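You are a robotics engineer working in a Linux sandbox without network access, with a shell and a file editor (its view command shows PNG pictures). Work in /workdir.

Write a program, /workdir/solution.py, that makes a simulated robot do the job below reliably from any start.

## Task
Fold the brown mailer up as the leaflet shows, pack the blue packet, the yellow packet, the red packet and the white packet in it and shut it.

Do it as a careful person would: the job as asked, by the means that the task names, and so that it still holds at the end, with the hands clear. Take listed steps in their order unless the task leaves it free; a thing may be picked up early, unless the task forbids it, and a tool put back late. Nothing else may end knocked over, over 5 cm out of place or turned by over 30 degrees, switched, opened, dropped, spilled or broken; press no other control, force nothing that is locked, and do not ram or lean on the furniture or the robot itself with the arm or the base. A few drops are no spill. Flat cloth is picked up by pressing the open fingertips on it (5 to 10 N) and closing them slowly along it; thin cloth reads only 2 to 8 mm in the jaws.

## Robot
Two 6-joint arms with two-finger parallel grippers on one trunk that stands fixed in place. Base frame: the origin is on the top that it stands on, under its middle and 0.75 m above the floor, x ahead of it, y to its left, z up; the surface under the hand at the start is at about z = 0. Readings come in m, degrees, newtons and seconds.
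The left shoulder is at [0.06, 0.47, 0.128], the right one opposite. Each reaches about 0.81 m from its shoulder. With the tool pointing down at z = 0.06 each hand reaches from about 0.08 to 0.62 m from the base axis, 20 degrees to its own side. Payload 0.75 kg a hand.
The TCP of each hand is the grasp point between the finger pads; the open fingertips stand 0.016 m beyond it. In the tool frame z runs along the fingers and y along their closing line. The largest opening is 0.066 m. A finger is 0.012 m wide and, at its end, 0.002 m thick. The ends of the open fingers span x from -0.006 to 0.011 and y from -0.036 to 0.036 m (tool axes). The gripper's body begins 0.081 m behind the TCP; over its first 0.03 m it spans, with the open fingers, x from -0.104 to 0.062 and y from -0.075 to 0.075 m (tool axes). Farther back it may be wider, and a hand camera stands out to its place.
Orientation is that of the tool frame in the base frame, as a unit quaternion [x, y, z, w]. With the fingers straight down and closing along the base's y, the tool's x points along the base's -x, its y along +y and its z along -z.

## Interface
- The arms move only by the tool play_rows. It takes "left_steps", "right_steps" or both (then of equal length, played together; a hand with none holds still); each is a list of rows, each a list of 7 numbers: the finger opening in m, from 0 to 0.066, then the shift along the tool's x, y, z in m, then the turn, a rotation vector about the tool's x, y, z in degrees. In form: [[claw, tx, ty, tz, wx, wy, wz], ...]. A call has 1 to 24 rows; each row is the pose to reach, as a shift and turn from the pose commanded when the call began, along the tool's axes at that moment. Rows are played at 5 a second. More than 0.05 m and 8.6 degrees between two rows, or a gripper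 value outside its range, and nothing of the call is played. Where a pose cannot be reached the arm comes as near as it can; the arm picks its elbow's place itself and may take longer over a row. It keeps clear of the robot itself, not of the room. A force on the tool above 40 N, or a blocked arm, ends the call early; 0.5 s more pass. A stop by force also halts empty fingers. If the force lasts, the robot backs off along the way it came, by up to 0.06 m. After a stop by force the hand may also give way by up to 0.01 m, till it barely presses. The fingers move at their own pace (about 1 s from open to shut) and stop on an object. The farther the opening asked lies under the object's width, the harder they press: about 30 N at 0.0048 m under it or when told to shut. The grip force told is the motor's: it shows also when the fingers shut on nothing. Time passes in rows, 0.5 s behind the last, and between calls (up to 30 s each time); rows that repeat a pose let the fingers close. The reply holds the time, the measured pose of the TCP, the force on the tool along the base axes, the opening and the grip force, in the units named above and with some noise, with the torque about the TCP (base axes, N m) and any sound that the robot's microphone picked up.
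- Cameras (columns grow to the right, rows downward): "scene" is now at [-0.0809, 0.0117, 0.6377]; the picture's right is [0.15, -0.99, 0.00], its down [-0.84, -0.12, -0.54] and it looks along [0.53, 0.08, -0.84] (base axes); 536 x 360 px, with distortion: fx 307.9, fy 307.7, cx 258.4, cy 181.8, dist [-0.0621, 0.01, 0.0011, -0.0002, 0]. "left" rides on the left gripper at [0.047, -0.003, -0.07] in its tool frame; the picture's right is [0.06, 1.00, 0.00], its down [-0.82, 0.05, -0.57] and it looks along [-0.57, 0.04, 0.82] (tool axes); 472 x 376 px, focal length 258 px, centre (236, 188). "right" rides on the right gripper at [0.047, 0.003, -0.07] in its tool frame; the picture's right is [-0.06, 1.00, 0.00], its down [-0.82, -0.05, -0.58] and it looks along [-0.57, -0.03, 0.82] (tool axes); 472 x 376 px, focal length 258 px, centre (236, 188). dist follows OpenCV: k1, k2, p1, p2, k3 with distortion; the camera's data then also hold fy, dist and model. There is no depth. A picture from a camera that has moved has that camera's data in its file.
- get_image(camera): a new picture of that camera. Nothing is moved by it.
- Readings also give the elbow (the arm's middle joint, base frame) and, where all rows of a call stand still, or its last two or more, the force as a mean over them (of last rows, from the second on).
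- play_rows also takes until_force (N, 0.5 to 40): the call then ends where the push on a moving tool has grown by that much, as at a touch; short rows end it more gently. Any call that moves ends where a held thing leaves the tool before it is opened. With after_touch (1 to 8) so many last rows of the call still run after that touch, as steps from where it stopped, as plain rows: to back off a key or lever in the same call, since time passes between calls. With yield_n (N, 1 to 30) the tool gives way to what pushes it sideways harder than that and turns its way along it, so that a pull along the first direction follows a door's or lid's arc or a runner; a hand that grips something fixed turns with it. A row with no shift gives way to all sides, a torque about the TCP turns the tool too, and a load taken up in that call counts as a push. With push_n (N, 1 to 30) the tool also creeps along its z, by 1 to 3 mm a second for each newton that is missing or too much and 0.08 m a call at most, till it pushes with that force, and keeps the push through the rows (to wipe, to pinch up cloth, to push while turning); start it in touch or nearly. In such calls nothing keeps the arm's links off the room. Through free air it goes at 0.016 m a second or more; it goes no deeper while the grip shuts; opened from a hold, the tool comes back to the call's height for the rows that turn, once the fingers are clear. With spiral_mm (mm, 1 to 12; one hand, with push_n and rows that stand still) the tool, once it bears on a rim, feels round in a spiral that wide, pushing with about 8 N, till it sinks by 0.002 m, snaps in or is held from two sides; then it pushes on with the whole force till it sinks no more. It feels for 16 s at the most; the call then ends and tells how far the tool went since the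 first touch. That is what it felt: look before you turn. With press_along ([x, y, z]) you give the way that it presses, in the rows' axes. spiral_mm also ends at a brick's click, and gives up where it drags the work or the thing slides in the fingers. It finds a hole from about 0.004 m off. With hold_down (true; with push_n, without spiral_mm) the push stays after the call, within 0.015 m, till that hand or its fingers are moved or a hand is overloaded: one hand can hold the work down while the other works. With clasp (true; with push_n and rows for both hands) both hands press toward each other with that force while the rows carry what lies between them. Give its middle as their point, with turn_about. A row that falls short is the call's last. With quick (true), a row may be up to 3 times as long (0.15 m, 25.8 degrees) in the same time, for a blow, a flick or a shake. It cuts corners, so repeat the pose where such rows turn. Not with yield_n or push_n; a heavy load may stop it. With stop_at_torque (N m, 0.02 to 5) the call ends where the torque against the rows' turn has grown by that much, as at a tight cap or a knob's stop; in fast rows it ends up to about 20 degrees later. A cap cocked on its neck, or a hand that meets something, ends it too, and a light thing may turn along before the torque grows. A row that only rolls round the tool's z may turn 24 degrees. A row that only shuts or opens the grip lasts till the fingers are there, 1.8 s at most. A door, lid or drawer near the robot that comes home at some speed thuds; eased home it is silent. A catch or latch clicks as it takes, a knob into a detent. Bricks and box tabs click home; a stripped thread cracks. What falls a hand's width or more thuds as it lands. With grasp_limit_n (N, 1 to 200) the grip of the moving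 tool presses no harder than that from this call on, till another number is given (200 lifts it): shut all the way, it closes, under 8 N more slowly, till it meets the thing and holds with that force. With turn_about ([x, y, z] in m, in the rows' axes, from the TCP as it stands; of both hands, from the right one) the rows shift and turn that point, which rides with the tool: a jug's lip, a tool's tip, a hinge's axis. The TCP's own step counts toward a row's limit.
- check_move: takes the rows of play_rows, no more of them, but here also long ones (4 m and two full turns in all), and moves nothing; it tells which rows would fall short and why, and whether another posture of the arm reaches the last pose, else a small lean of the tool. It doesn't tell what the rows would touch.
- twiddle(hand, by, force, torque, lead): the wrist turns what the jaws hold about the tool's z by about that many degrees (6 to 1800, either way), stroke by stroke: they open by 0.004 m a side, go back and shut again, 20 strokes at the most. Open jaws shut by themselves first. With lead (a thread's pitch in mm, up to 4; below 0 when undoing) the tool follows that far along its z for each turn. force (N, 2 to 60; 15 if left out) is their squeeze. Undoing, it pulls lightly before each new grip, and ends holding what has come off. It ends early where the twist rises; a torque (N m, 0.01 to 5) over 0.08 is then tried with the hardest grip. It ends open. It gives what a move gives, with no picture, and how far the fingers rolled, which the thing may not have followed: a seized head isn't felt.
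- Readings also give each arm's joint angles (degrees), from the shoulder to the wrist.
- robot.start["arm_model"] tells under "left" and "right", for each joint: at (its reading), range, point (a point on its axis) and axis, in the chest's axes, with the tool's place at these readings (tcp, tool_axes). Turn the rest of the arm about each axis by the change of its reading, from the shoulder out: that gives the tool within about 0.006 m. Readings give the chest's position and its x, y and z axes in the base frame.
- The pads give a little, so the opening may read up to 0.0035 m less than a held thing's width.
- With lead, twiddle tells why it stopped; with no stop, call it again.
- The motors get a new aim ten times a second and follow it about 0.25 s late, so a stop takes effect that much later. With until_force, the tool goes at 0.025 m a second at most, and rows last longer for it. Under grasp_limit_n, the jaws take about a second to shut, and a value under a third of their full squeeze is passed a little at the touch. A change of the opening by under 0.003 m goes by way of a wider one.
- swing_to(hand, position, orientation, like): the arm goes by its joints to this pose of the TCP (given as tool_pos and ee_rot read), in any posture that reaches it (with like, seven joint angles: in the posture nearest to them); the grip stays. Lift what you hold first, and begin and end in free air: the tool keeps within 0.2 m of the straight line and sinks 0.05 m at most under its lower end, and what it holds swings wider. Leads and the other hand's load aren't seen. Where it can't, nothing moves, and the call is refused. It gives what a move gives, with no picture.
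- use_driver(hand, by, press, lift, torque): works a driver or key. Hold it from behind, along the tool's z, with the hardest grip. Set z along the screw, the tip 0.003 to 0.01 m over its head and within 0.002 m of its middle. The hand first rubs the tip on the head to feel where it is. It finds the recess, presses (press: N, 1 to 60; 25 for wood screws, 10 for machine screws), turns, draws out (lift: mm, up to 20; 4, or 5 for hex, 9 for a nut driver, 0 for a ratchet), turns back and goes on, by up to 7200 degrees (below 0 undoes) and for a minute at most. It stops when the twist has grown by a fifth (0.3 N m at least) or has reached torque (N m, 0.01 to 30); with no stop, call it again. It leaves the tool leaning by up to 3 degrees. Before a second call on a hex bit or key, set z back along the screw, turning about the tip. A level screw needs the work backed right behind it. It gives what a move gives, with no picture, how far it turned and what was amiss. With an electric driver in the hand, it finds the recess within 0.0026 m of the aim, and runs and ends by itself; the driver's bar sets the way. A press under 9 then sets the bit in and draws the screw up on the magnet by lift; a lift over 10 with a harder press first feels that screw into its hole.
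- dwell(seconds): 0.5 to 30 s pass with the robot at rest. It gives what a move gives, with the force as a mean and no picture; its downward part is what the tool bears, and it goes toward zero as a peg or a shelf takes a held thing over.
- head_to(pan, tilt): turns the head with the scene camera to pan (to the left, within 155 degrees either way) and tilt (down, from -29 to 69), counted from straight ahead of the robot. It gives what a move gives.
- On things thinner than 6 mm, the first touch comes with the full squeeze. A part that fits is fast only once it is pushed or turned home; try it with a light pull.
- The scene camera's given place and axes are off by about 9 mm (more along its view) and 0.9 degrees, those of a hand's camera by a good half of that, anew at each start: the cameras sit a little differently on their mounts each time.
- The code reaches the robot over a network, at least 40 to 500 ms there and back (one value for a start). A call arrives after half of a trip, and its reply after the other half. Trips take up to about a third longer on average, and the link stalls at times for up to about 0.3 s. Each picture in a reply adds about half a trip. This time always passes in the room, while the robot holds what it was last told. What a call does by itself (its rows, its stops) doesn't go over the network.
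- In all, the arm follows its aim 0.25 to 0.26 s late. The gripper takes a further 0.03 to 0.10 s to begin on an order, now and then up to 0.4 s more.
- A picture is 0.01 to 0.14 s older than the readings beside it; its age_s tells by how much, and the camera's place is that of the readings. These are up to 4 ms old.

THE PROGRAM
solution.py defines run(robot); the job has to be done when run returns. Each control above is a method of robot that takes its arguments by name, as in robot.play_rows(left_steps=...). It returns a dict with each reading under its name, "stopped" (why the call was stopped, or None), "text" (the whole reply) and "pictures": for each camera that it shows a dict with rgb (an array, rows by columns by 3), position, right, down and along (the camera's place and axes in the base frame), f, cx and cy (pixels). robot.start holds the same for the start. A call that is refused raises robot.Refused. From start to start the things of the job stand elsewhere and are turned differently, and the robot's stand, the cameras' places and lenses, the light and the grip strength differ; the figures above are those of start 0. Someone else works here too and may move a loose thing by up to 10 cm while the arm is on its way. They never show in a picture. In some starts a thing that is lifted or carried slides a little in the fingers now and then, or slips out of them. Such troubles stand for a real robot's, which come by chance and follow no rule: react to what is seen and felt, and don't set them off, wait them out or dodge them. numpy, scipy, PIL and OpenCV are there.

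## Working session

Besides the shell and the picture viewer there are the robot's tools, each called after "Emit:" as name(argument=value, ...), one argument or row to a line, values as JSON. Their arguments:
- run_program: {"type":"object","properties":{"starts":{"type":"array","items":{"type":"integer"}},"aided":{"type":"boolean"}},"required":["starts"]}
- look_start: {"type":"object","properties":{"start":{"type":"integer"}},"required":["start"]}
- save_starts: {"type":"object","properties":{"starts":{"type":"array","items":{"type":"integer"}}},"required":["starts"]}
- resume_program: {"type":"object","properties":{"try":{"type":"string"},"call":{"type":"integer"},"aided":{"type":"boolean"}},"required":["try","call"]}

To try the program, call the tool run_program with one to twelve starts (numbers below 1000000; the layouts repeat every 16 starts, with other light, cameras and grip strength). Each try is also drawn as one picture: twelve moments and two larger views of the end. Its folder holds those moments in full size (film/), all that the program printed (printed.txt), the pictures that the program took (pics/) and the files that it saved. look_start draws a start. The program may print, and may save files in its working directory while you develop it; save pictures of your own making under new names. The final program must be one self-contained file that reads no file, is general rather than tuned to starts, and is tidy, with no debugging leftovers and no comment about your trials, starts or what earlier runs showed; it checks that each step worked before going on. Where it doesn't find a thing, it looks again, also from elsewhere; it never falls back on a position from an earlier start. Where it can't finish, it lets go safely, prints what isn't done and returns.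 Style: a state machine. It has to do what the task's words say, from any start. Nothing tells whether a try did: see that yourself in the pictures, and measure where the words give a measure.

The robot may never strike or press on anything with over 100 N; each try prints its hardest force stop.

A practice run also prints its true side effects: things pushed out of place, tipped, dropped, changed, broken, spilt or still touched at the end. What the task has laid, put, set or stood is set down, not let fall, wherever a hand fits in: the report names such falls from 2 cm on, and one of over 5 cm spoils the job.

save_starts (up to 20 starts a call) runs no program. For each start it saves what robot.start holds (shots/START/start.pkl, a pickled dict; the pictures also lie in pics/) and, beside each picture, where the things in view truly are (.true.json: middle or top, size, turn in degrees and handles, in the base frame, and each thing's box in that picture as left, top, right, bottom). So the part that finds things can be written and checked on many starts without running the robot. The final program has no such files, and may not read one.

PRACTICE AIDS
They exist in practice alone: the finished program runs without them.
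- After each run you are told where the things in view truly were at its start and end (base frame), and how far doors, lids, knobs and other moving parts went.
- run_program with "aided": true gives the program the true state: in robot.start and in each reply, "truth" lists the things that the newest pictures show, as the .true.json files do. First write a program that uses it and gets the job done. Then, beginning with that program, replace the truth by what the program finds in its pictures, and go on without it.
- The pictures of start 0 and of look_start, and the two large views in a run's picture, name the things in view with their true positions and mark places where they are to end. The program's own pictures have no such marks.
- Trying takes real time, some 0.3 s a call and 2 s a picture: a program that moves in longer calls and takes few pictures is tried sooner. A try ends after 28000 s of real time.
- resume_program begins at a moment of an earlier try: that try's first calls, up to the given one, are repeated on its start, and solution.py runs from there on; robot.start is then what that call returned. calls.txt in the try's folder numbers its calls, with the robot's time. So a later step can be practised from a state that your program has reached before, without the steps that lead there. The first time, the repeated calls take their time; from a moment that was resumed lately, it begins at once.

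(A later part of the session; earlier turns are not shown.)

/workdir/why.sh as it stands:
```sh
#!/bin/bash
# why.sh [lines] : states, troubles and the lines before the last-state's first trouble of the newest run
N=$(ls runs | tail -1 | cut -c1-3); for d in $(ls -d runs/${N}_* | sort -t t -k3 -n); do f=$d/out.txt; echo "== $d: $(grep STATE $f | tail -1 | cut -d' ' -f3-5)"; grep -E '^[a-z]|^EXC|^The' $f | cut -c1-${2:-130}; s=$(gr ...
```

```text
truly, at the start (base frame, m): brown mailer middle [0.18, 0.286, 0.002], turned -74.0 degrees; blue packet middle [0.576, 0.231, 0.008], turned 8.0 degrees; brown mailer inside top [0.184, 0.287, 0.003], turned -74.0 degrees; yellow packet middle [0.363, 0.071, 0.008], turned 23.0 degrees; red packet middle [0.555, 0.342, 0.008], turned -81.0 degrees; white packet middle [0.375, -0.059, 0.008], turned -82.0 degrees; brown mailer right inner wall middle [0.236, 0.084, 0.002], turned to 0.0 degrees (shut 90.0, open 0.0); brown mailer left lid wing middle [0.337, 0.454, 0.002], turned to 0.0 degrees (shut 90.0, open 0.0); brown mailer right wall top middle [0.227, 0.117, 0.002], turned to 0.0 degrees (shut 90.0, open 0.0); brown mailer right outer wall middle [0.218, 0.151, 0.002], turned to 0.0 degrees (shut 90.0, open 0.0); brown mailer lid middle [0.368, 0.338, 0.002], turned to -0.0 degrees (shut 90.0, open 0.0); leaflet middle [0.521, -0.064, 0.133], turned -92.0 degrees; brown mailer left back ear middle [0.237, 0.442, 0.002], turned to 0.0 degrees (shut 90.0, open 0.0); brown mailer right back ear middle [0.31, 0.182, 0.002], turned to 0.0 degrees (shut 90.0, open 0.0); brown mailer tuck flap middle [0.457, 0.363, 0.002], turned to -0.0 degrees (shut 90.0, open 0.0); teal dryer arm middle [0.475, 0.548, 0.008], turned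 -173.0 degrees
truly, at the end (base frame, m): white neck cover middle [0.275, -0.26, 0.007], turned -78.0 degrees; wide steel spring middle [0.2, -0.235, 0.01], turned -70.0 degrees; black grip pad middle [0.195, -0.305, 0.004], turned -105.0 degrees; large grey hook middle [0.301, -0.376, 0.005], turned -10.0 degrees; brown mailer right wall top middle [0.241, -0.017, 0.065], turned to 85.1 degrees (shut 90.0, open 0.0); white hanger lever middle [0.094, -0.216, 0.004], turned -85.0 degrees; brown mailer left wall top middle [0.247, 0.193, 0.065], turned to 89.0 degrees (shut 90.0, open 0.0); blue hanger jaw middle [0.074, -0.293, 0.012], turned -96.0 degrees; brown mailer right outer wall middle [0.241, -0.02, 0.033], turned to 89.6 degrees (shut 90.0, open 0.0); teal dryer arm middle [0.475, 0.548, 0.008], turned -173.0 degrees; brown mailer right inner wall middle [0.241, -0.013, 0.034], turned to 94.2 degrees (shut 90.0, open 0.0); brown mailer left outer wall middle [0.247, 0.197, 0.033], turned to 89.6 degrees (shut 90.0, open 0.0); brown mailer left inner wall middle [0.246, 0.189, 0.034], turned to 90.3 degrees (shut 90.0, open 0.0); brown mailer left lid wing middle [0.246, 0.184, 0.039], turned to 92.0 degrees (shut 90.0, open 0.0); leaflet middle [0.521, -0.064, 0.133], turned -92.0 degrees; brown mailer lid middle [0.244, 0.088, 0.062], turned to 90.8 degrees (shut 90.0, open 0.0)
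truly, parts that move: brown mailer right inner wall turns from 90 (shut) to 0 (open) degrees: 0 at the start, 0 to 110.1 on the way, 94.2 at the end; brown mailer left lid wing turns from 90 (shut) to 0 (open) degrees: 0 at the start, 0 to 172 on the way, 92 at the end; brown mailer right wall top turns from 90 (shut) to 0 (open) degrees: 0 at the start, 0 to 90.3 on the way, 85.1 at the end; brown mailer right outer wall turns from 90 (shut) to 0 (open) degrees: 0 at the start, 0 to 90.4 on the way, 89.6 at the end; brown mailer lid turns from 90 (shut) to 0 (open) degrees: -0 at the start, -2.4 to 90.8 on the way, 90.8 at the end; brown mailer left back ear turns from 90 (shut) to 0 (open) degrees: 0 at the start, -1.2 to 170.7 on the way, 89.6 at the end; brown mailer right back ear turns from 90 (shut) to 0 (open) degrees: 0 at the start, -33.7 to 167.5 on the way, 89.6 at the end; brown mailer tuck flap turns from 90 (shut) to 0 (open) degrees: -0 at the start, -1.7 to 116.8 on the way, 88.7 at the end

start 20: the program ran to its end; ended at 1456 s after 558 calls; force stops 0; side effects: none; picture: runs/089_start20/film.png
truly, at the start (base frame, m): brown mailer middle [0.233, 0.37, 0.002], turned -91.0 degrees; blue packet middle [0.597, 0.291, 0.008], turned -121.0 degrees; brown mailer inside top [0.237, 0.37, 0.003], turned -91.0 degrees; yellow packet middle [0.302, 0.02, 0.008], turned -47.0 degrees; red packet middle [0.363, 0.104, 0.008], turned 11.0 degrees; white packet middle [0.157, 0.046, 0.008], turned -5.0 degrees; leaflet middle [0.494, -0.51, 0.133], turned -90.0 degrees; large grey hook middle [0.301, -0.326, 0.005], turned -10.0 degrees; brown mailer back wall middle [0.331, 0.368, 0.002], turned to -0.0 degrees (shut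 90.0, open 0.0); white hanger frame middle [0.157, -0.51, 0.01], turned -90.0 degrees; brown mailer lid middle [0.428, 0.366, 0.002], turned to 0.0 degrees (shut 90.0, open 0.0); brown mailer right back ear middle [0.327, 0.233, 0.002], turned to 0.0 degrees (shut 90.0, open 0.0); white neck cover middle [0.275, -0.21, 0.007], turned -78.0 degrees; brown mailer right lid wing middle [0.426, 0.245, 0.002], turned to 0.0 degrees (shut 90.0, open 0.0); brown mailer left back ear middle [0.333, 0.503, 0.002], turned to 0.0 degrees (shut 90.0, open 0.0); brown mailer left lid wing middle [0.432, 0.486, 0.002], turned to 0.0 degrees (shut 90.0, open 0.0)
truly, at the end (base frame, m): brown mailer middle [0.272, 0.084, 0.002], turned -111.0 degrees; blue packet middle [0.267, 0.134, 0.011], turned -112.0 degrees; white packet middle [0.237, 0.056, 0.011], turned -111.0 degrees; white neck cover middle [0.275, -0.21, 0.007], turned -78.0 degrees; wide steel spring middle [0.2, -0.185, 0.01], turned -70.0 degrees; large grey hook middle [0.301, -0.326, 0.005], turned -10.0 degrees; black grip pad middle [0.195, -0.255, 0.004], turned -105.0 degrees; brown mailer right lid wing middle [0.235, -0.005, 0.084], turned to 89.8 degrees (shut 90.0, open 0.0); brown mailer right wall top middle [0.234, -0.014, 0.065], turned to 84.7 degrees (shut 90.0, open 0.0); blue hanger jaw middle [0.074, -0.243, 0.012], turned -96.0 degrees; brown mailer left lid wing middle [0.305, 0.176, 0.084], turned to 89.8 degrees (shut 90.0, open 0.0); white hanger lever middle [0.094, -0.166, 0.004], turned -85.0 degrees; brown mailer left wall top middle [0.311, 0.182, 0.065], turned to 89.0 degrees (shut 90.0, open 0.0); brown mailer right outer wall middle [0.233, -0.017, 0.033], turned to 89.6 degrees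 (shut 90.0, open 0.0); brown mailer left outer wall middle [0.312, 0.185, 0.033], turned to 89.6 degrees (shut 90.0, open 0.0); teal dryer arm middle [0.475, 0.598, 0.008], turned -173.0 degrees
truly, parts that move: brown mailer back wall turns from 90 (shut) to 0 (open) degrees: -0 at the start, -0.5 to 140.5 on the way, 91.1 at the end; brown mailer lid turns from 90 (shut) to 0 (open) degrees: 0 at the start, -2.9 to 87.6 on the way, 54.3 at the end; brown mailer right back ear turns from 90 (shut) to 0 (open) degrees: 0 at the start, -32.2 to 166.3 on the way, 89.6 at the end; brown mailer right lid wing turns from 90 (shut) to 0 (open) degrees: 0 at the start, 0 to 172 on the way, 89.8 at the end; brown mailer left back ear turns from 90 (shut) to 0 (open) degrees: 0 at the start, 0 to 169.7 on the way, 89.6 at the end; brown mailer left lid wing turns from 90 (shut) to 0 (open) degrees: 0 at the start, 0 to 172 on the way, 89.8 at the end; brown mailer left outer wall turns from 90 (shut) to 0 (open) degrees: 0 at the start, 0 to 90.4 on the way, 89.6 at the end; brown mailer left wall top turns from 90 (shut) to 0 (open) degrees: 0 at the start, 0 to 94.5 on the way, 89 at the end

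start 22: the program ran to its end; ended at 1330 s after 514 calls; force stops 0; side effects: none; picture: runs/089_start22/film.png
truly, at the start (base frame, m): brown mailer middle [0.096, 0.266, 0.002], turned -92.0 degrees; blue packet middle [0.499, 0.289, 0.008], turned 32.0 degrees; brown mailer inside top [0.1, 0.266, 0.003], turned -92.0 degrees; yellow packet middle [0.257, 0.033, 0.008], turned -13.0 degrees; red packet middle [0.455, 0.384, 0.008], turned -107.0 degrees; white packet middle [0.227, -0.085, 0.008], turned -3.0 degrees; leaflet middle [0.494, -0.56, 0.133], turned -90.0 degrees; large grey hook middle [0.301, -0.376, 0.005], turned -10.0 degrees; white neck cover middle [0.275, -0.26, 0.007], turned -78.0 degrees; black grip pad middle [0.195, -0.305, 0.004], turned -105.0 degrees; white hanger frame middle [0.157, -0.56, 0.01], turned -90.0 degrees; brown mailer left lid wing middle [0.297, 0.379, 0.002], turned to 0.0 degrees (shut 90.0, open 0.0); brown mailer left back ear middle [0.198, 0.397, 0.002], turned to 0.0 degrees (shut 90.0, open 0.0); brown mailer lid middle [0.29, 0.258, 0.002], turned to -0.0 degrees (shut 90.0, open 0.0); wide steel spring middle [0.2, -0.235, 0.01], turned -70.0 degrees; brown mailer back wall middle [0.194, 0.262, 0.002], turned to -0.0 degrees (shut 90.0, open 0.0)
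truly, at the end (base frame, m): white neck cover middle [0.275, -0.26, 0.007], turned -78.0 degrees; wide steel spring middle [0.2, -0.235, 0.01], turned -70.0 degrees; black grip pad middle [0.195, -0.305, 0.004], turned -105.0 degrees; large grey hook middle [0.301, -0.376, 0.005], turned -10.0 degrees; brown mailer right wall top middle [0.228, -0.027, 0.065], turned to 85.2 degrees (shut 90.0, open 0.0); white hanger lever middle [0.094, -0.216, 0.004], turned -85.0 degrees; blue hanger jaw middle [0.074, -0.293, 0.012], turned -96.0 degrees; brown mailer left wall top middle [0.234, 0.183, 0.065], turned to 88.3 degrees (shut 90.0, open 0.0); brown mailer right outer wall middle [0.228, -0.031, 0.033], turned to 89.6 degrees (shut 90.0, open 0.0); brown mailer right inner wall middle [0.229, -0.023, 0.034], turned to 94.2 degrees (shut 90.0, open 0.0); teal dryer arm middle [0.475, 0.548, 0.008], turned -173.0 degrees; brown mailer left outer wall middle [0.234, 0.186, 0.033], turned to 89.6 degrees (shut 90.0, open 0.0); brown mailer left inner wall middle [0.234, 0.179, 0.034], turned to 91.0 degrees (shut 90.0, open 0.0); brown mailer left lid wing middle [0.233, 0.175, 0.039], turned to 90.4 degrees (shut 90.0, open 0.0); leaflet middle [0.5, -0.043, 0.133], turned -88.0 degrees; brown mailer lid middle [0.231, 0.078, 0.062], turned to 90.8 degrees (shut 90.0, open 0.0)
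truly, parts that move: brown mailer left lid wing turns from 90 (shut) to 0 (open) degrees: 0 at the start, 0 to 172 on the way, 90.4 at the end; brown mailer left back ear turns from 90 (shut) to 0 (open) degrees: 0 at the start, -1.1 to 165.8 on the way, 89.6 at the end; brown mailer lid turns from 90 (shut) to 0 (open) degrees: -0 at the start, -2.8 to 90.8 on the way, 90.8 at the end; brown mailer back wall turns from 90 (shut) to 0 (open) degrees: -0 at the start, -3.5 to 140.7 on the way, 91.2 at the end; brown mailer left outer wall turns from 90 (shut) to 0 (open) degrees: 0 at the start, 0 to 90.4 on the way, 89.6 at the end; brown mailer tuck flap turns from 90 (shut) to 0 (open) degrees: -0 at the start, -1.7 to 117.3 on the way, 88.7 at the end; brown mailer right lid wing turns from 90 (shut) to 0 (open) degrees: 0 at the start, -3.4 to 172 on the way, 90.1 at the end; brown mailer right back ear turns from 90 (shut) to 0 (open) degrees: 0 at the start, -35.2 to 165.9 on the way, 89.6 at the end

start 23: the program ran to its end; ended at 1484 s after 576 calls; force stops 0; side effects: none; picture: runs/089_start23/film.png
truly, at the start (base frame, m): brown mailer middle [0.171, 0.279, 0.002], turned -70.0 degrees; blue packet middle [0.4, 0.167, 0.008], turned -12.0 degrees; brown mailer inside top [0.175, 0.28, 0.003], turned -70.0 degrees; yellow packet middle [0.346, -0.116, 0.008], turned 27.0 degrees; red packet middle [0.531, 0.369, 0.008], turned -47.0 degrees; white packet middle [0.111, -0.073, 0.008], turned 41.0 degrees; leaflet middle [0.494, -0.56, 0.133], turned -90.0 degrees; large grey hook middle [0.301, -0.376, 0.005], turned -10.0 degrees; brown mailer lid middle [0.355, 0.344, 0.002], turned to -0.0 degrees (shut 90.0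, open 0.0); brown mailer left lid wing middle [0.316, 0.458, 0.002], turned to 0.0 degrees (shut 90.0, open 0.0); brown mailer back wall middle [0.264, 0.312, 0.002], turned to -0.0 degrees (shut 90.0, open 0.0); brown mailer tuck flap middle [0.442, 0.375, 0.002], turned to -0.0 degrees (shut 90.0, open 0.0); white neck cover middle [0.275, -0.26, 0.007], turned -78.0 degrees; brown mailer left back ear middle [0.217, 0.438, 0.002], turned to 0.0 degrees (shut 90.0, open 0.0); black grip pad middle [0.195, -0.305, 0.004], turned -105.0 degrees; white hanger frame middle [0.157, -0.56, 0.01], turned -90.0 degrees
truly, at the end (base frame, m): white neck cover middle [0.275, -0.26, 0.007], turned -78.0 degrees; wide steel spring middle [0.2, -0.235, 0.01], turned -70.0 degrees; black grip pad middle [0.195, -0.305, 0.004], turned -105.0 degrees; large grey hook middle [0.301, -0.376, 0.005], turned -10.0 degrees; white hanger lever middle [0.094, -0.216, 0.004], turned -85.0 degrees; brown mailer right wall top middle [0.246, -0.015, 0.065], turned to 84.3 degrees (shut 90.0, open 0.0); brown mailer left wall top middle [0.262, 0.195, 0.065], turned to 88.7 degrees (shut 90.0, open 0.0); blue hanger jaw middle [0.074, -0.293, 0.012], turned -96.0 degrees; teal dryer arm middle [0.475, 0.548, 0.008], turned -173.0 degrees; brown mailer right outer wall middle [0.245, -0.018, 0.033], turned to 89.6 degrees (shut 90.0, open 0.0); brown mailer left outer wall middle [0.262, 0.198, 0.033], turned to 89.6 degrees (shut 90.0, open 0.0); brown mailer right inner wall middle [0.246, -0.011, 0.034], turned to 95.0 degrees (shut 90.0, open 0.0); brown mailer left inner wall middle [0.262, 0.191, 0.034], turned to 90.6 degrees (shut 90.0, open 0.0); brown mailer left lid wing middle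 [0.261, 0.187, 0.039], turned to 89.9 degrees (shut 90.0, open 0.0); leaflet middle [0.543, -0.112, 0.133], turned -88.0 degrees; brown mailer lid middle [0.254, 0.09, 0.062], turned to 90.8 degrees (shut 90.0, open 0.0)
truly, parts that move: brown mailer lid turns from 90 (shut) to 0 (open) degrees: -0 at the start, -3.2 to 90.8 on the way, 90.8 at the end; brown mailer left lid wing turns from 90 (shut) to 0 (open) degrees: 0 at the start, 0 to 172 on the way, 89.9 at the end; brown mailer back wall turns from 90 (shut) to 0 (open) degrees: -0 at the start, -0.6 to 140.6 on the way, 91.2 at the end; brown mailer tuck flap turns from 90 (shut) to 0 (open) degrees: -0 at the start, -2 to 117.9 on the way, 88.7 at the end; brown mailer left back ear turns from 90 (shut) to 0 (open) degrees: 0 at the start, -1.1 to 171.8 on the way, 89.6 at the end; brown mailer left outer wall turns from 90 (shut) to 0 (open) degrees: 0 at the start, 0 to 90.5 on the way, 89.6 at the end; brown mailer right lid wing turns from 90 (shut) to 0 (open) degrees: 0 at the start, 0 to 172 on the way, 90.5 at the end; brown mailer right back ear turns from 90 (shut) to 0 (open) degrees: 0 at the start, -33.6 to 165.4 on the way, 89.6 at the end

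start 24: the program ran to its end; ended at 1395 s after 549 calls; force stops 0; side effects: none; picture: runs/089_start24/film.png
truly, at the start (base frame, m): brown mailer middle [0.185, 0.199, 0.002], turned 97.0 degrees; blue packet middle [0.505, 0.399, 0.008], turned -85.0 degrees; brown mailer inside top [0.181, 0.198, 0.003], turned 97.0 degrees; yellow packet middle [0.167, -0.12, 0.008], turned 136.0 degrees; red packet middle [0.362, 0.032, 0.008], turned 59.0 degrees; white packet middle [0.31, -0.111, 0.008], turned 47.0 degrees; leaflet middle [0.494, -0.56, 0.133], turned -90.0 degrees; large grey hook middle [0.301, -0.376, 0.005], turned -10.0 degrees; white neck cover middle [0.275, -0.26, 0.007], turned -78.0 degrees; brown mailer right front ear middle [0.264, 0.345, 0.002], turned to -0.0 degrees (shut 90.0, open 0.0); black grip pad middle [0.195, -0.305, 0.004], turned -105.0 degrees; white hanger frame middle [0.157, -0.56, 0.01], turned -90.0 degrees; brown mailer front wall middle [0.282, 0.211, 0.002], turned to 0.0 degrees (shut 90.0, open 0.0); wide steel spring middle [0.2, -0.235, 0.01], turned -70.0 degrees; brown mailer right outer wall middle [0.168, 0.338, 0.002], turned to 0.0 degrees (shut 90.0, open 0.0); brown mailer right wall top middle [0.163, 0.372, 0.002], turned to 0.0 degrees (shut 90.0, open 0.0)
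truly, at the end (base frame, m): white neck cover middle [0.275, -0.26, 0.007], turned -78.0 degrees; wide steel spring middle [0.2, -0.235, 0.01], turned -70.0 degrees; black grip pad middle [0.195, -0.305, 0.004], turned -105.0 degrees; large grey hook middle [0.301, -0.376, 0.005], turned -10.0 degrees; brown mailer right wall top middle [0.241, -0.022, 0.065], turned to 81.5 degrees (shut 90.0, open 0.0); white hanger lever middle [0.094, -0.216, 0.004], turned -85.0 degrees; brown mailer left wall top middle [0.253, 0.188, 0.065], turned to 88.0 degrees (shut 90.0, open 0.0); blue hanger jaw middle [0.074, -0.293, 0.012], turned -96.0 degrees; brown mailer right outer wall middle [0.241, -0.026, 0.033], turned to 89.6 degrees (shut 90.0, open 0.0); brown mailer right inner wall middle [0.242, -0.019, 0.035], turned to 97.8 degrees (shut 90.0, open 0.0); teal dryer arm middle [0.475, 0.548, 0.008], turned -173.0 degrees; brown mailer right front ear middle [0.202, -0.02, 0.034], turned to 89.6 degrees (shut 90.0, open 0.0); brown mailer left outer wall middle [0.253, 0.191, 0.033], turned to 89.6 degrees (shut 90.0, open 0.0); brown mailer left inner wall middle [0.253, 0.184, 0.034], turned to 91.3 degrees (shut 90.0, open 0.0); brown mailer left lid wing middle [0.252, 0.179, 0.039], turned to 90.4 degrees (shut 90.0, open 0.0); leaflet middle [0.518, -0.096, 0.133], turned -88.0 degrees
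truly, parts that move: brown mailer right front ear turns from 90 (shut) to 0 (open) degrees: -0 at the start, -36.2 to 169.4 on the way, 89.6 at the end; brown mailer front wall turns from 90 (shut) to 0 (open) degrees: 0 at the start, 0 to 144.1 on the way, 84.6 at the end; brown mailer right outer wall turns from 90 (shut) to 0 (open) degrees: 0 at the start, 0 to 90.4 on the way, 89.6 at the end; brown mailer right wall top turns from 90 (shut) to 0 (open) degrees: 0 at the start, 0 to 87.4 on the way, 81.5 at the end; brown mailer right inner wall turns from 90 (shut) to 0 (open) degrees: 0 at the start, 0 to 110.6 on the way, 97.8 at the end; brown mailer right back ear turns from 90 (shut) to 0 (open) degrees: 0 at the start, -33.4 to 166.3 on the way, 89.6 at the end; brown mailer left front ear turns from 90 (shut) to 0 (open) degrees: -0 at the start, -18.8 to 170.8 on the way, 89.5 at the end; brown mailer left outer wall turns from 90 (shut) to 0 (open) degrees: 0 at the start, 0 to 90.4 on the way, 89.6 at the end

start 25: the program ran to its end; ended at 1389 s after 528 calls; force stops 0; side effects: none; picture: runs/089_start25/film.png
truly, at the start (base frame, m): brown mailer middle [0.066, 0.284, 0.002], turned -93.0 degrees; blue packet middle [0.497, 0.398, 0.008], turned 20.0 degrees; brown mailer inside top [0.07, 0.284, 0.003], turned -93.0 degrees; yellow packet middle [0.121, -0.051, 0.008], turned 117.0 degrees; red packet middle [0.456, 0.298, 0.008], turned -72.0 degrees; white packet middle [0.365, 0.043, 0.008], turned -46.0 degrees; leaflet middle [0.494, -0.56, 0.133], turned -90.0 degrees; large grey hook middle [0.301, -0.376, 0.005], turned -10.0 degrees; brown mailer left lid wing middle [0.269, 0.393, 0.002], turned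 to 0.0 degrees (shut 90.0, open 0.0); white neck cover middle [0.275, -0.26, 0.007], turned -78.0 degrees; brown mailer lid middle [0.26, 0.273, 0.002], turned to -0.0 degrees (shut 90.0, open 0.0); brown mailer left back ear middle [0.17, 0.413, 0.002], turned to 0.0 degrees (shut 90.0, open 0.0); black grip pad middle [0.195, -0.305, 0.004], turned -105.0 degrees; white hanger frame middle [0.157, -0.56, 0.01], turned -90.0 degrees; brown mailer tuck flap middle [0.352, 0.267, 0.002], turned to -0.0 degrees (shut 90.0, open 0.0); brown mailer back wall middle [0.164, 0.278, 0.002], turned to -0.0 degrees (shut 90.0, open 0.0)
truly, at the end (base frame, m): white neck cover middle [0.275, -0.26, 0.007], turned -78.0 degrees; wide steel spring middle [0.2, -0.235, 0.01], turned -70.0 degrees; black grip pad middle [0.195, -0.305, 0.004], turned -105.0 degrees; large grey hook middle [0.301, -0.376, 0.005], turned -10.0 degrees; white hanger lever middle [0.094, -0.216, 0.004], turned -85.0 degrees; brown mailer right wall top middle [0.219, -0.024, 0.065], turned to 79.7 degrees (shut 90.0, open 0.0); blue hanger jaw middle [0.074, -0.293, 0.012], turned -96.0 degrees; brown mailer left wall top middle [0.245, 0.185, 0.065], turned to 86.9 degrees (shut 90.0, open 0.0); brown mailer right outer wall middle [0.218, -0.027, 0.033], turned to 89.6 degrees (shut 90.0, open 0.0); teal dryer arm middle [0.475, 0.548, 0.008], turned -173.0 degrees; brown mailer right inner wall middle [0.219, -0.02, 0.035], turned to 99.6 degrees (shut 90.0, open 0.0); brown mailer right lid wing middle [0.219, -0.016, 0.039], turned to 89.7 degrees (shut 90.0, open 0.0); brown mailer left outer wall middle [0.245, 0.188, 0.033], turned to 89.6 degrees (shut 90.0, open 0.0); brown mailer left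 inner wall middle [0.244, 0.181, 0.034], turned to 92.5 degrees (shut 90.0, open 0.0); brown mailer left lid wing middle [0.243, 0.176, 0.039], turned to 90.3 degrees (shut 90.0, open 0.0); leaflet middle [0.534, -0.107, 0.133], turned -86.0 degrees
truly, parts that move: brown mailer left lid wing turns from 90 (shut) to 0 (open) degrees: 0 at the start, 0 to 172 on the way, 90.3 at the end; brown mailer lid turns from 90 (shut) to 0 (open) degrees: -0 at the start, -2.4 to 90.8 on the way, 90.8 at the end; brown mailer left back ear turns from 90 (shut) to 0 (open) degrees: 0 at the start, -1.1 to 169.8 on the way, 89.6 at the end; brown mailer tuck flap turns from 90 (shut) to 0 (open) degrees: -0 at the start, -1.8 to 116.5 on the way, 88.7 at the end; brown mailer back wall turns from 90 (shut) to 0 (open) degrees: -0 at the start, -0.5 to 140.4 on the way, 91.2 at the end; brown mailer right lid wing turns from 90 (shut) to 0 (open) degrees: 0 at the start, 0 to 172 on the way, 89.7 at the end; brown mailer right back ear turns from 90 (shut) to 0 (open) degrees: 0 at the start, -33.5 to 163.3 on the way, 89.6 at the end; brown mailer right outer wall turns from 90 (shut) to 0 (open) degrees: 0 at the start, 0 to 90.4 on the way, 89.6 at the end

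start 26: the program ran to its end; ended at 1375 s after 545 calls; force stops 0; side effects: none; picture: runs/089_start26/film.png
truly, at the start (base frame, m): brown mailer middle [0.07, 0.288, 0.002], turned -78.0 degrees; blue packet middle [0.463, 0.284, 0.008], turned 138.0 degrees; brown mailer inside top [0.074, 0.289, 0.003], turned -78.0 degrees; yellow packet middle [0.101, -0.052, 0.008], turned -168.0 degrees; red packet middle [0.348, -0.103, 0.008], turned 82.0 degrees; white packet middle [0.489, 0.156, 0.008], turned 58.0 degrees; leaflet middle [0.494, -0.56, 0.133], turned -90.0 degrees; large grey hook middle [0.301, -0.376, 0.005], turned -10.0 degrees; brown mailer tuck flap middle [0.351, 0.348, 0.002], turned to -0.0 degrees (shut 90.0, open 0.0); brown mailer lid middle [0.26, 0.329, 0.002], turned to 0.0 degrees (shut 90.0, open 0.0); brown mailer left lid wing middle [0.236, 0.447, 0.002], turned to 0.0 degrees (shut 90.0, open 0.0); brown mailer right lid wing middle [0.287, 0.211, 0.002], turned to 0.0 degrees (shut 90.0, open 0.0); brown mailer back wall middle [0.166, 0.309, 0.002], turned to -0.0 degrees (shut 90.0, open 0.0); white neck cover middle [0.275, -0.26, 0.007], turned -78.0 degrees; brown mailer left back ear middle [0.136, 0.44, 0.002], turned to 0.0 degrees (shut 90.0, open 0.0); brown mailer right back ear middle [0.193, 0.177, 0.002], turned to 0.0 degrees (shut 90.0, open 0.0)
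truly, at the end (base frame, m): white neck cover middle [0.275, -0.26, 0.007], turned -78.0 degrees; wide steel spring middle [0.2, -0.235, 0.01], turned -70.0 degrees; black grip pad middle [0.195, -0.305, 0.004], turned -105.0 degrees; large grey hook middle [0.301, -0.376, 0.005], turned -10.0 degrees; white hanger lever middle [0.094, -0.216, 0.004], turned -85.0 degrees; brown mailer right wall top middle [0.234, -0.02, 0.065], turned to 85.2 degrees (shut 90.0, open 0.0); blue hanger jaw middle [0.074, -0.293, 0.012], turned -96.0 degrees; brown mailer left wall top middle [0.252, 0.19, 0.065], turned to 88.5 degrees (shut 90.0, open 0.0); brown mailer right outer wall middle [0.234, -0.023, 0.033], turned to 89.6 degrees (shut 90.0, open 0.0); brown mailer right inner wall middle [0.234, -0.016, 0.034], turned to 94.1 degrees (shut 90.0, open 0.0); teal dryer arm middle [0.475, 0.548, 0.008], turned -173.0 degrees; brown mailer left outer wall middle [0.252, 0.193, 0.033], turned to 89.6 degrees (shut 90.0, open 0.0); brown mailer left inner wall middle [0.251, 0.186, 0.034], turned to 90.8 degrees (shut 90.0, open 0.0); brown mailer left lid wing middle [0.25, 0.182, 0.039], turned to 89.8 degrees (shut 90.0, open 0.0); leaflet middle [0.538, -0.119, 0.133], turned -90.0 degrees; brown mailer lid middle [0.243, 0.085, 0.062], turned to 90.8 degrees (shut 90.0, open 0.0)
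truly, parts that move: brown mailer tuck flap turns from 90 (shut) to 0 (open) degrees: -0 at the start, -1.7 to 115.6 on the way, 88.7 at the end; brown mailer lid turns from 90 (shut) to 0 (open) degrees: 0 at the start, -2.3 to 90.8 on the way, 90.8 at the end; brown mailer left lid wing turns from 90 (shut) to 0 (open) degrees: 0 at the start, 0 to 172 on the way, 89.8 at the end; brown mailer right lid wing turns from 90 (shut) to 0 (open) degrees: 0 at the start, 0 to 172 on the way, 89.3 at the end; brown mailer back wall turns from 90 (shut) to 0 (open) degrees: -0 at the start, -0.6 to 140.3 on the way, 91.2 at the end; brown mailer left back ear turns from 90 (shut) to 0 (open) degrees: 0 at the start, 0 to 169.2 on the way, 89.6 at the end; brown mailer right back ear turns from 90 (shut) to 0 (open) degrees: 0 at the start, -33.3 to 164.1 on the way, 89.6 at the end; brown mailer right wall top turns from 90 (shut) to 0 (open) degrees: 0 at the start, 0 to 89.7 on the way, 85.2 at the end

start 29: the program ran to its end; ended at 1437 s after 563 calls; force stops 0; side effects: none; picture: runs/089_start29/film.png
truly, at the start (base frame, m): brown mailer middle [0.215, 0.248, 0.002], turned -67.0 degrees; blue packet middle [0.568, 0.38, 0.008], turned -21.0 degrees; brown mailer inside top [0.218, 0.25, 0.003], turned -67.0 degrees; yellow packet middle [0.104, -0.054, 0.008], turned -47.0 degrees; red packet middle [0.304, -0.067, 0.008], turned 98.0 degrees; white packet middle [0.545, 0.187, 0.008], turned 44.0 degrees; leaflet middle [0.494, -0.56, 0.133], turned -90.0 degrees; large grey hook middle [0.301, -0.376, 0.005], turned -10.0 degrees; white neck cover middle [0.275, -0.26, 0.007], turned -78.0 degrees; black grip pad middle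 [0.195, -0.305, 0.004], turned -105.0 degrees; white hanger frame middle [0.157, -0.56, 0.01], turned -90.0 degrees; brown mailer left lid wing middle [0.347, 0.437, 0.002], turned to 0.0 degrees (shut 90.0, open 0.0); brown mailer left back ear middle [0.25, 0.41, 0.002], turned to 0.0 degrees (shut 90.0, open 0.0); brown mailer lid middle [0.393, 0.325, 0.002], turned to 0.0 degrees (shut 90.0, open 0.0); brown mailer back wall middle [0.305, 0.287, 0.002], turned to -0.0 degrees (shut 90.0, open 0.0); wide steel spring middle [0.2, -0.235, 0.01], turned -70.0 degrees
truly, at the end (base frame, m): white neck cover middle [0.275, -0.26, 0.007], turned -78.0 degrees; wide steel spring middle [0.2, -0.235, 0.01], turned -70.0 degrees; black grip pad middle [0.195, -0.305, 0.004], turned -105.0 degrees; large grey hook middle [0.301, -0.376, 0.005], turned -10.0 degrees; brown mailer right wall top middle [0.221, -0.025, 0.065], turned to 83.2 degrees (shut 90.0, open 0.0); white hanger lever middle [0.094, -0.216, 0.004], turned -85.0 degrees; blue hanger jaw middle [0.074, -0.293, 0.012], turned -96.0 degrees; brown mailer right outer wall middle [0.221, -0.028, 0.033], turned to 89.6 degrees (shut 90.0, open 0.0); brown mailer left wall top middle [0.238, 0.185, 0.065], turned to 87.5 degrees (shut 90.0, open 0.0); brown mailer right inner wall middle [0.222, -0.021, 0.034], turned to 96.1 degrees (shut 90.0, open 0.0); teal dryer arm middle [0.475, 0.548, 0.008], turned -173.0 degrees; brown mailer left outer wall middle [0.239, 0.188, 0.033], turned to 89.6 degrees (shut 90.0, open 0.0); brown mailer left inner wall middle [0.238, 0.181, 0.034], turned to 91.9 degrees (shut 90.0, open 0.0); brown mailer left lid wing middle [0.237, 0.176, 0.039], turned to 92.0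 degrees (shut 90.0, open 0.0); leaflet middle [0.522, -0.085, 0.133], turned -90.0 degrees; brown mailer lid middle [0.23, 0.08, 0.062], turned to 90.8 degrees (shut 90.0, open 0.0)
truly, parts that move: brown mailer left lid wing turns from 90 (shut) to 0 (open) degrees: 0 at the start, 0 to 172 on the way, 92 at the end; brown mailer left back ear turns from 90 (shut) to 0 (open) degrees: 0 at the start, -1.1 to 171.4 on the way, 89.6 at the end; brown mailer lid turns from 90 (shut) to 0 (open) degrees: 0 at the start, -3.3 to 90.8 on the way, 90.8 at the end; brown mailer back wall turns from 90 (shut) to 0 (open) degrees: -0 at the start, -0.5 to 139.8 on the way, 91.2 at the end; brown mailer left outer wall turns from 90 (shut) to 0 (open) degrees: 0 at the start, 0 to 90.6 on the way, 89.6 at the end; brown mailer left wall top turns from 90 (shut) to 0 (open) degrees: 0 at the start, 0 to 91.5 on the way, 87.5 at the end; brown mailer left inner wall turns from 90 (shut) to 0 (open) degrees: 0 at the start, 0 to 109.6 on the way, 91.9 at the end; brown mailer tuck flap turns from 90 (shut) to 0 (open) degrees: -0 at the start, -1.5 to 116.2 on the way, 88.7 at the end

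start 43: the program ran to its end; ended at 1349 s after 531 calls; force stops 0; side effects: none; picture: runs/089_start43/film.png
truly, at the start (base frame, m): brown mailer middle [0.165, 0.229, 0.002], turned -85.0 degrees; blue packet middle [0.563, 0.28, 0.008], turned 70.0 degrees; brown mailer inside top [0.169, 0.229, 0.003], turned -85.0 degrees; yellow packet middle [0.333, -0.043, 0.008], turned -66.0 degrees; red packet middle [0.482, 0.286, 0.011], turned -107.0 degrees; white packet middle [0.323, 0.052, 0.008], turned 69.0 degrees; leaflet middle [0.494, -0.56, 0.133], turned -90.0 degrees; large grey hook middle [0.301, -0.376, 0.005], turned -10.0 degrees; white neck cover middle [0.275, -0.26, 0.007], turned -78.0 degrees; brown mailer left lid wing middle [0.351, 0.365, 0.002], turned to 0.0 degrees (shut 90.0, open 0.0); black grip pad middle [0.195, -0.305, 0.004], turned -105.0 degrees; white hanger frame middle [0.157, -0.56, 0.01], turned -90.0 degrees; brown mailer left back ear middle [0.251, 0.371, 0.002], turned to 0.0 degrees (shut 90.0, open 0.0); small grey hook middle [0.28, -0.708, 0.006], turned 10.0 degrees; teal dryer arm middle [0.475, 0.548, 0.008], turned -173.0 degrees; wide steel spring middle [0.2, -0.235, 0.01], turned -70.0 degrees
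truly, at the end (base frame, m): white neck cover middle [0.275, -0.26, 0.007], turned -78.0 degrees; wide steel spring middle [0.2, -0.235, 0.01], turned -70.0 degrees; black grip pad middle [0.195, -0.305, 0.004], turned -105.0 degrees; large grey hook middle [0.301, -0.376, 0.005], turned -10.0 degrees; white hanger lever middle [0.094, -0.216, 0.004], turned -85.0 degrees; brown mailer right wall top middle [0.236, -0.019, 0.065], turned to 81.7 degrees (shut 90.0, open 0.0); blue hanger jaw middle [0.074, -0.293, 0.012], turned -96.0 degrees; brown mailer left wall top middle [0.248, 0.191, 0.065], turned to 88.1 degrees (shut 90.0, open 0.0); brown mailer right outer wall middle [0.235, -0.023, 0.033], turned to 89.6 degrees (shut 90.0, open 0.0); brown mailer right inner wall middle [0.236, -0.015, 0.034], turned to 97.6 degrees (shut 90.0, open 0.0); teal dryer arm middle [0.475, 0.548, 0.008], turned -173.0 degrees; brown mailer right front ear middle [0.196, -0.017, 0.034], turned to 89.6 degrees (shut 90.0, open 0.0); brown mailer left outer wall middle [0.248, 0.194, 0.033], turned to 89.6 degrees (shut 90.0, open 0.0); brown mailer left inner wall middle [0.248, 0.187, 0.034], turned to 91.3 degrees (shut 90.0, open 0.0); brown mailer left lid wing middle [0.247, 0.183, 0.039], turned to 90.0 degrees (shut 90.0, open 0.0); leaflet middle [0.527, -0.111, 0.133], turned -92.0 degrees
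truly, parts that move: brown mailer left lid wing turns from 90 (shut) to 0 (open) degrees: 0 at the start, 0 to 172 on the way, 90 at the end; brown mailer left back ear turns from 90 (shut) to 0 (open) degrees: 0 at the start, -1.2 to 167.5 on the way, 89.6 at the end; brown mailer left wall top turns from 90 (shut) to 0 (open) degrees: 0 at the start, 0 to 90.7 on the way, 88.1 at the end; brown mailer left inner wall turns from 90 (shut) to 0 (open) degrees: 0 at the start, 0 to 110.1 on the way, 91.3 at the end; brown mailer left outer wall turns from 90 (shut) to 0 (open) degrees: 0 at the start, 0 to 90.5 on the way, 89.6 at the end; brown mailer back wall turns from 90 (shut) to 0 (open) degrees: -0 at the start, -0.5 to 140.4 on the way, 91.2 at the end; brown mailer lid turns from 90 (shut) to 0 (open) degrees: -0 at the start, -3 to 90.8 on the way, 90.8 at the end; brown mailer tuck flap turns from 90 (shut) to 0 (open) degrees: -0 at the start, -2.6 to 117.2 on the way, 88.7 at the end
```

```bash
cd /workdir && ./why.sh 0
```

```text
== runs/089_start14: shut_lid call 503
The mailer is folded, packed and shut.
== runs/089_start15: shut_lid call 509
spread blank: the red packet was not gripped
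The mailer is folded, packed and shut.
== runs/089_start17: shut_lid call 489
The mailer is folded, packed and shut.
== runs/089_start19: shut_lid call 532
The mailer is folded, packed and shut.
== runs/089_start20: shut_lid3 call 535
shut lid: the lid does not stay shut
shut lid: the lid does not stay shut
shut lid: the lid does not stay shut
== runs/089_start22: shut_lid call 490
The mailer is folded, packed and shut.
== runs/089_start23: shut_lid call 552
clear work area: the white packet was not gripped
The mailer is folded, packed and shut.
== runs/089_start24: shut_lid call 525
The mailer is folded, packed and shut.
== runs/089_start25: shut_lid call 504
fold right wing: a wing of the lid does not stay folded
The mailer is folded, packed and shut.
== runs/089_start26: shut_lid call 521
The mailer is folded, packed and shut.
== runs/089_start29: shut_lid call 539
pack: the red packet was not gripped
fold right wing: a wing of the lid does not stay folded
The mailer is folded, packed and shut.
== runs/089_start43: shut_lid call 507
The mailer is folded, packed and shut.
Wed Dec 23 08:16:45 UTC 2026
```

```bash
cd /workdir; ls src; wc -l src/*
```

```text
a_arm.py
b_model.py
bb_view.py
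bc_track.py
bd_table.py
c_moves.py
d_fold.py
e_pack.py
f_lid.py
m_job.py
y_dev.py
  321 src/a_arm.py
   42 src/b_model.py
  225 src/bb_view.py
  195 src/bc_track.py
  118 src/bd_table.py
  113 src/c_moves.py
  269 src/d_fold.py
  113 src/e_pack.py
   83 src/f_lid.py
  404 src/m_job.py
   94 src/y_dev.py
 1977 total
```

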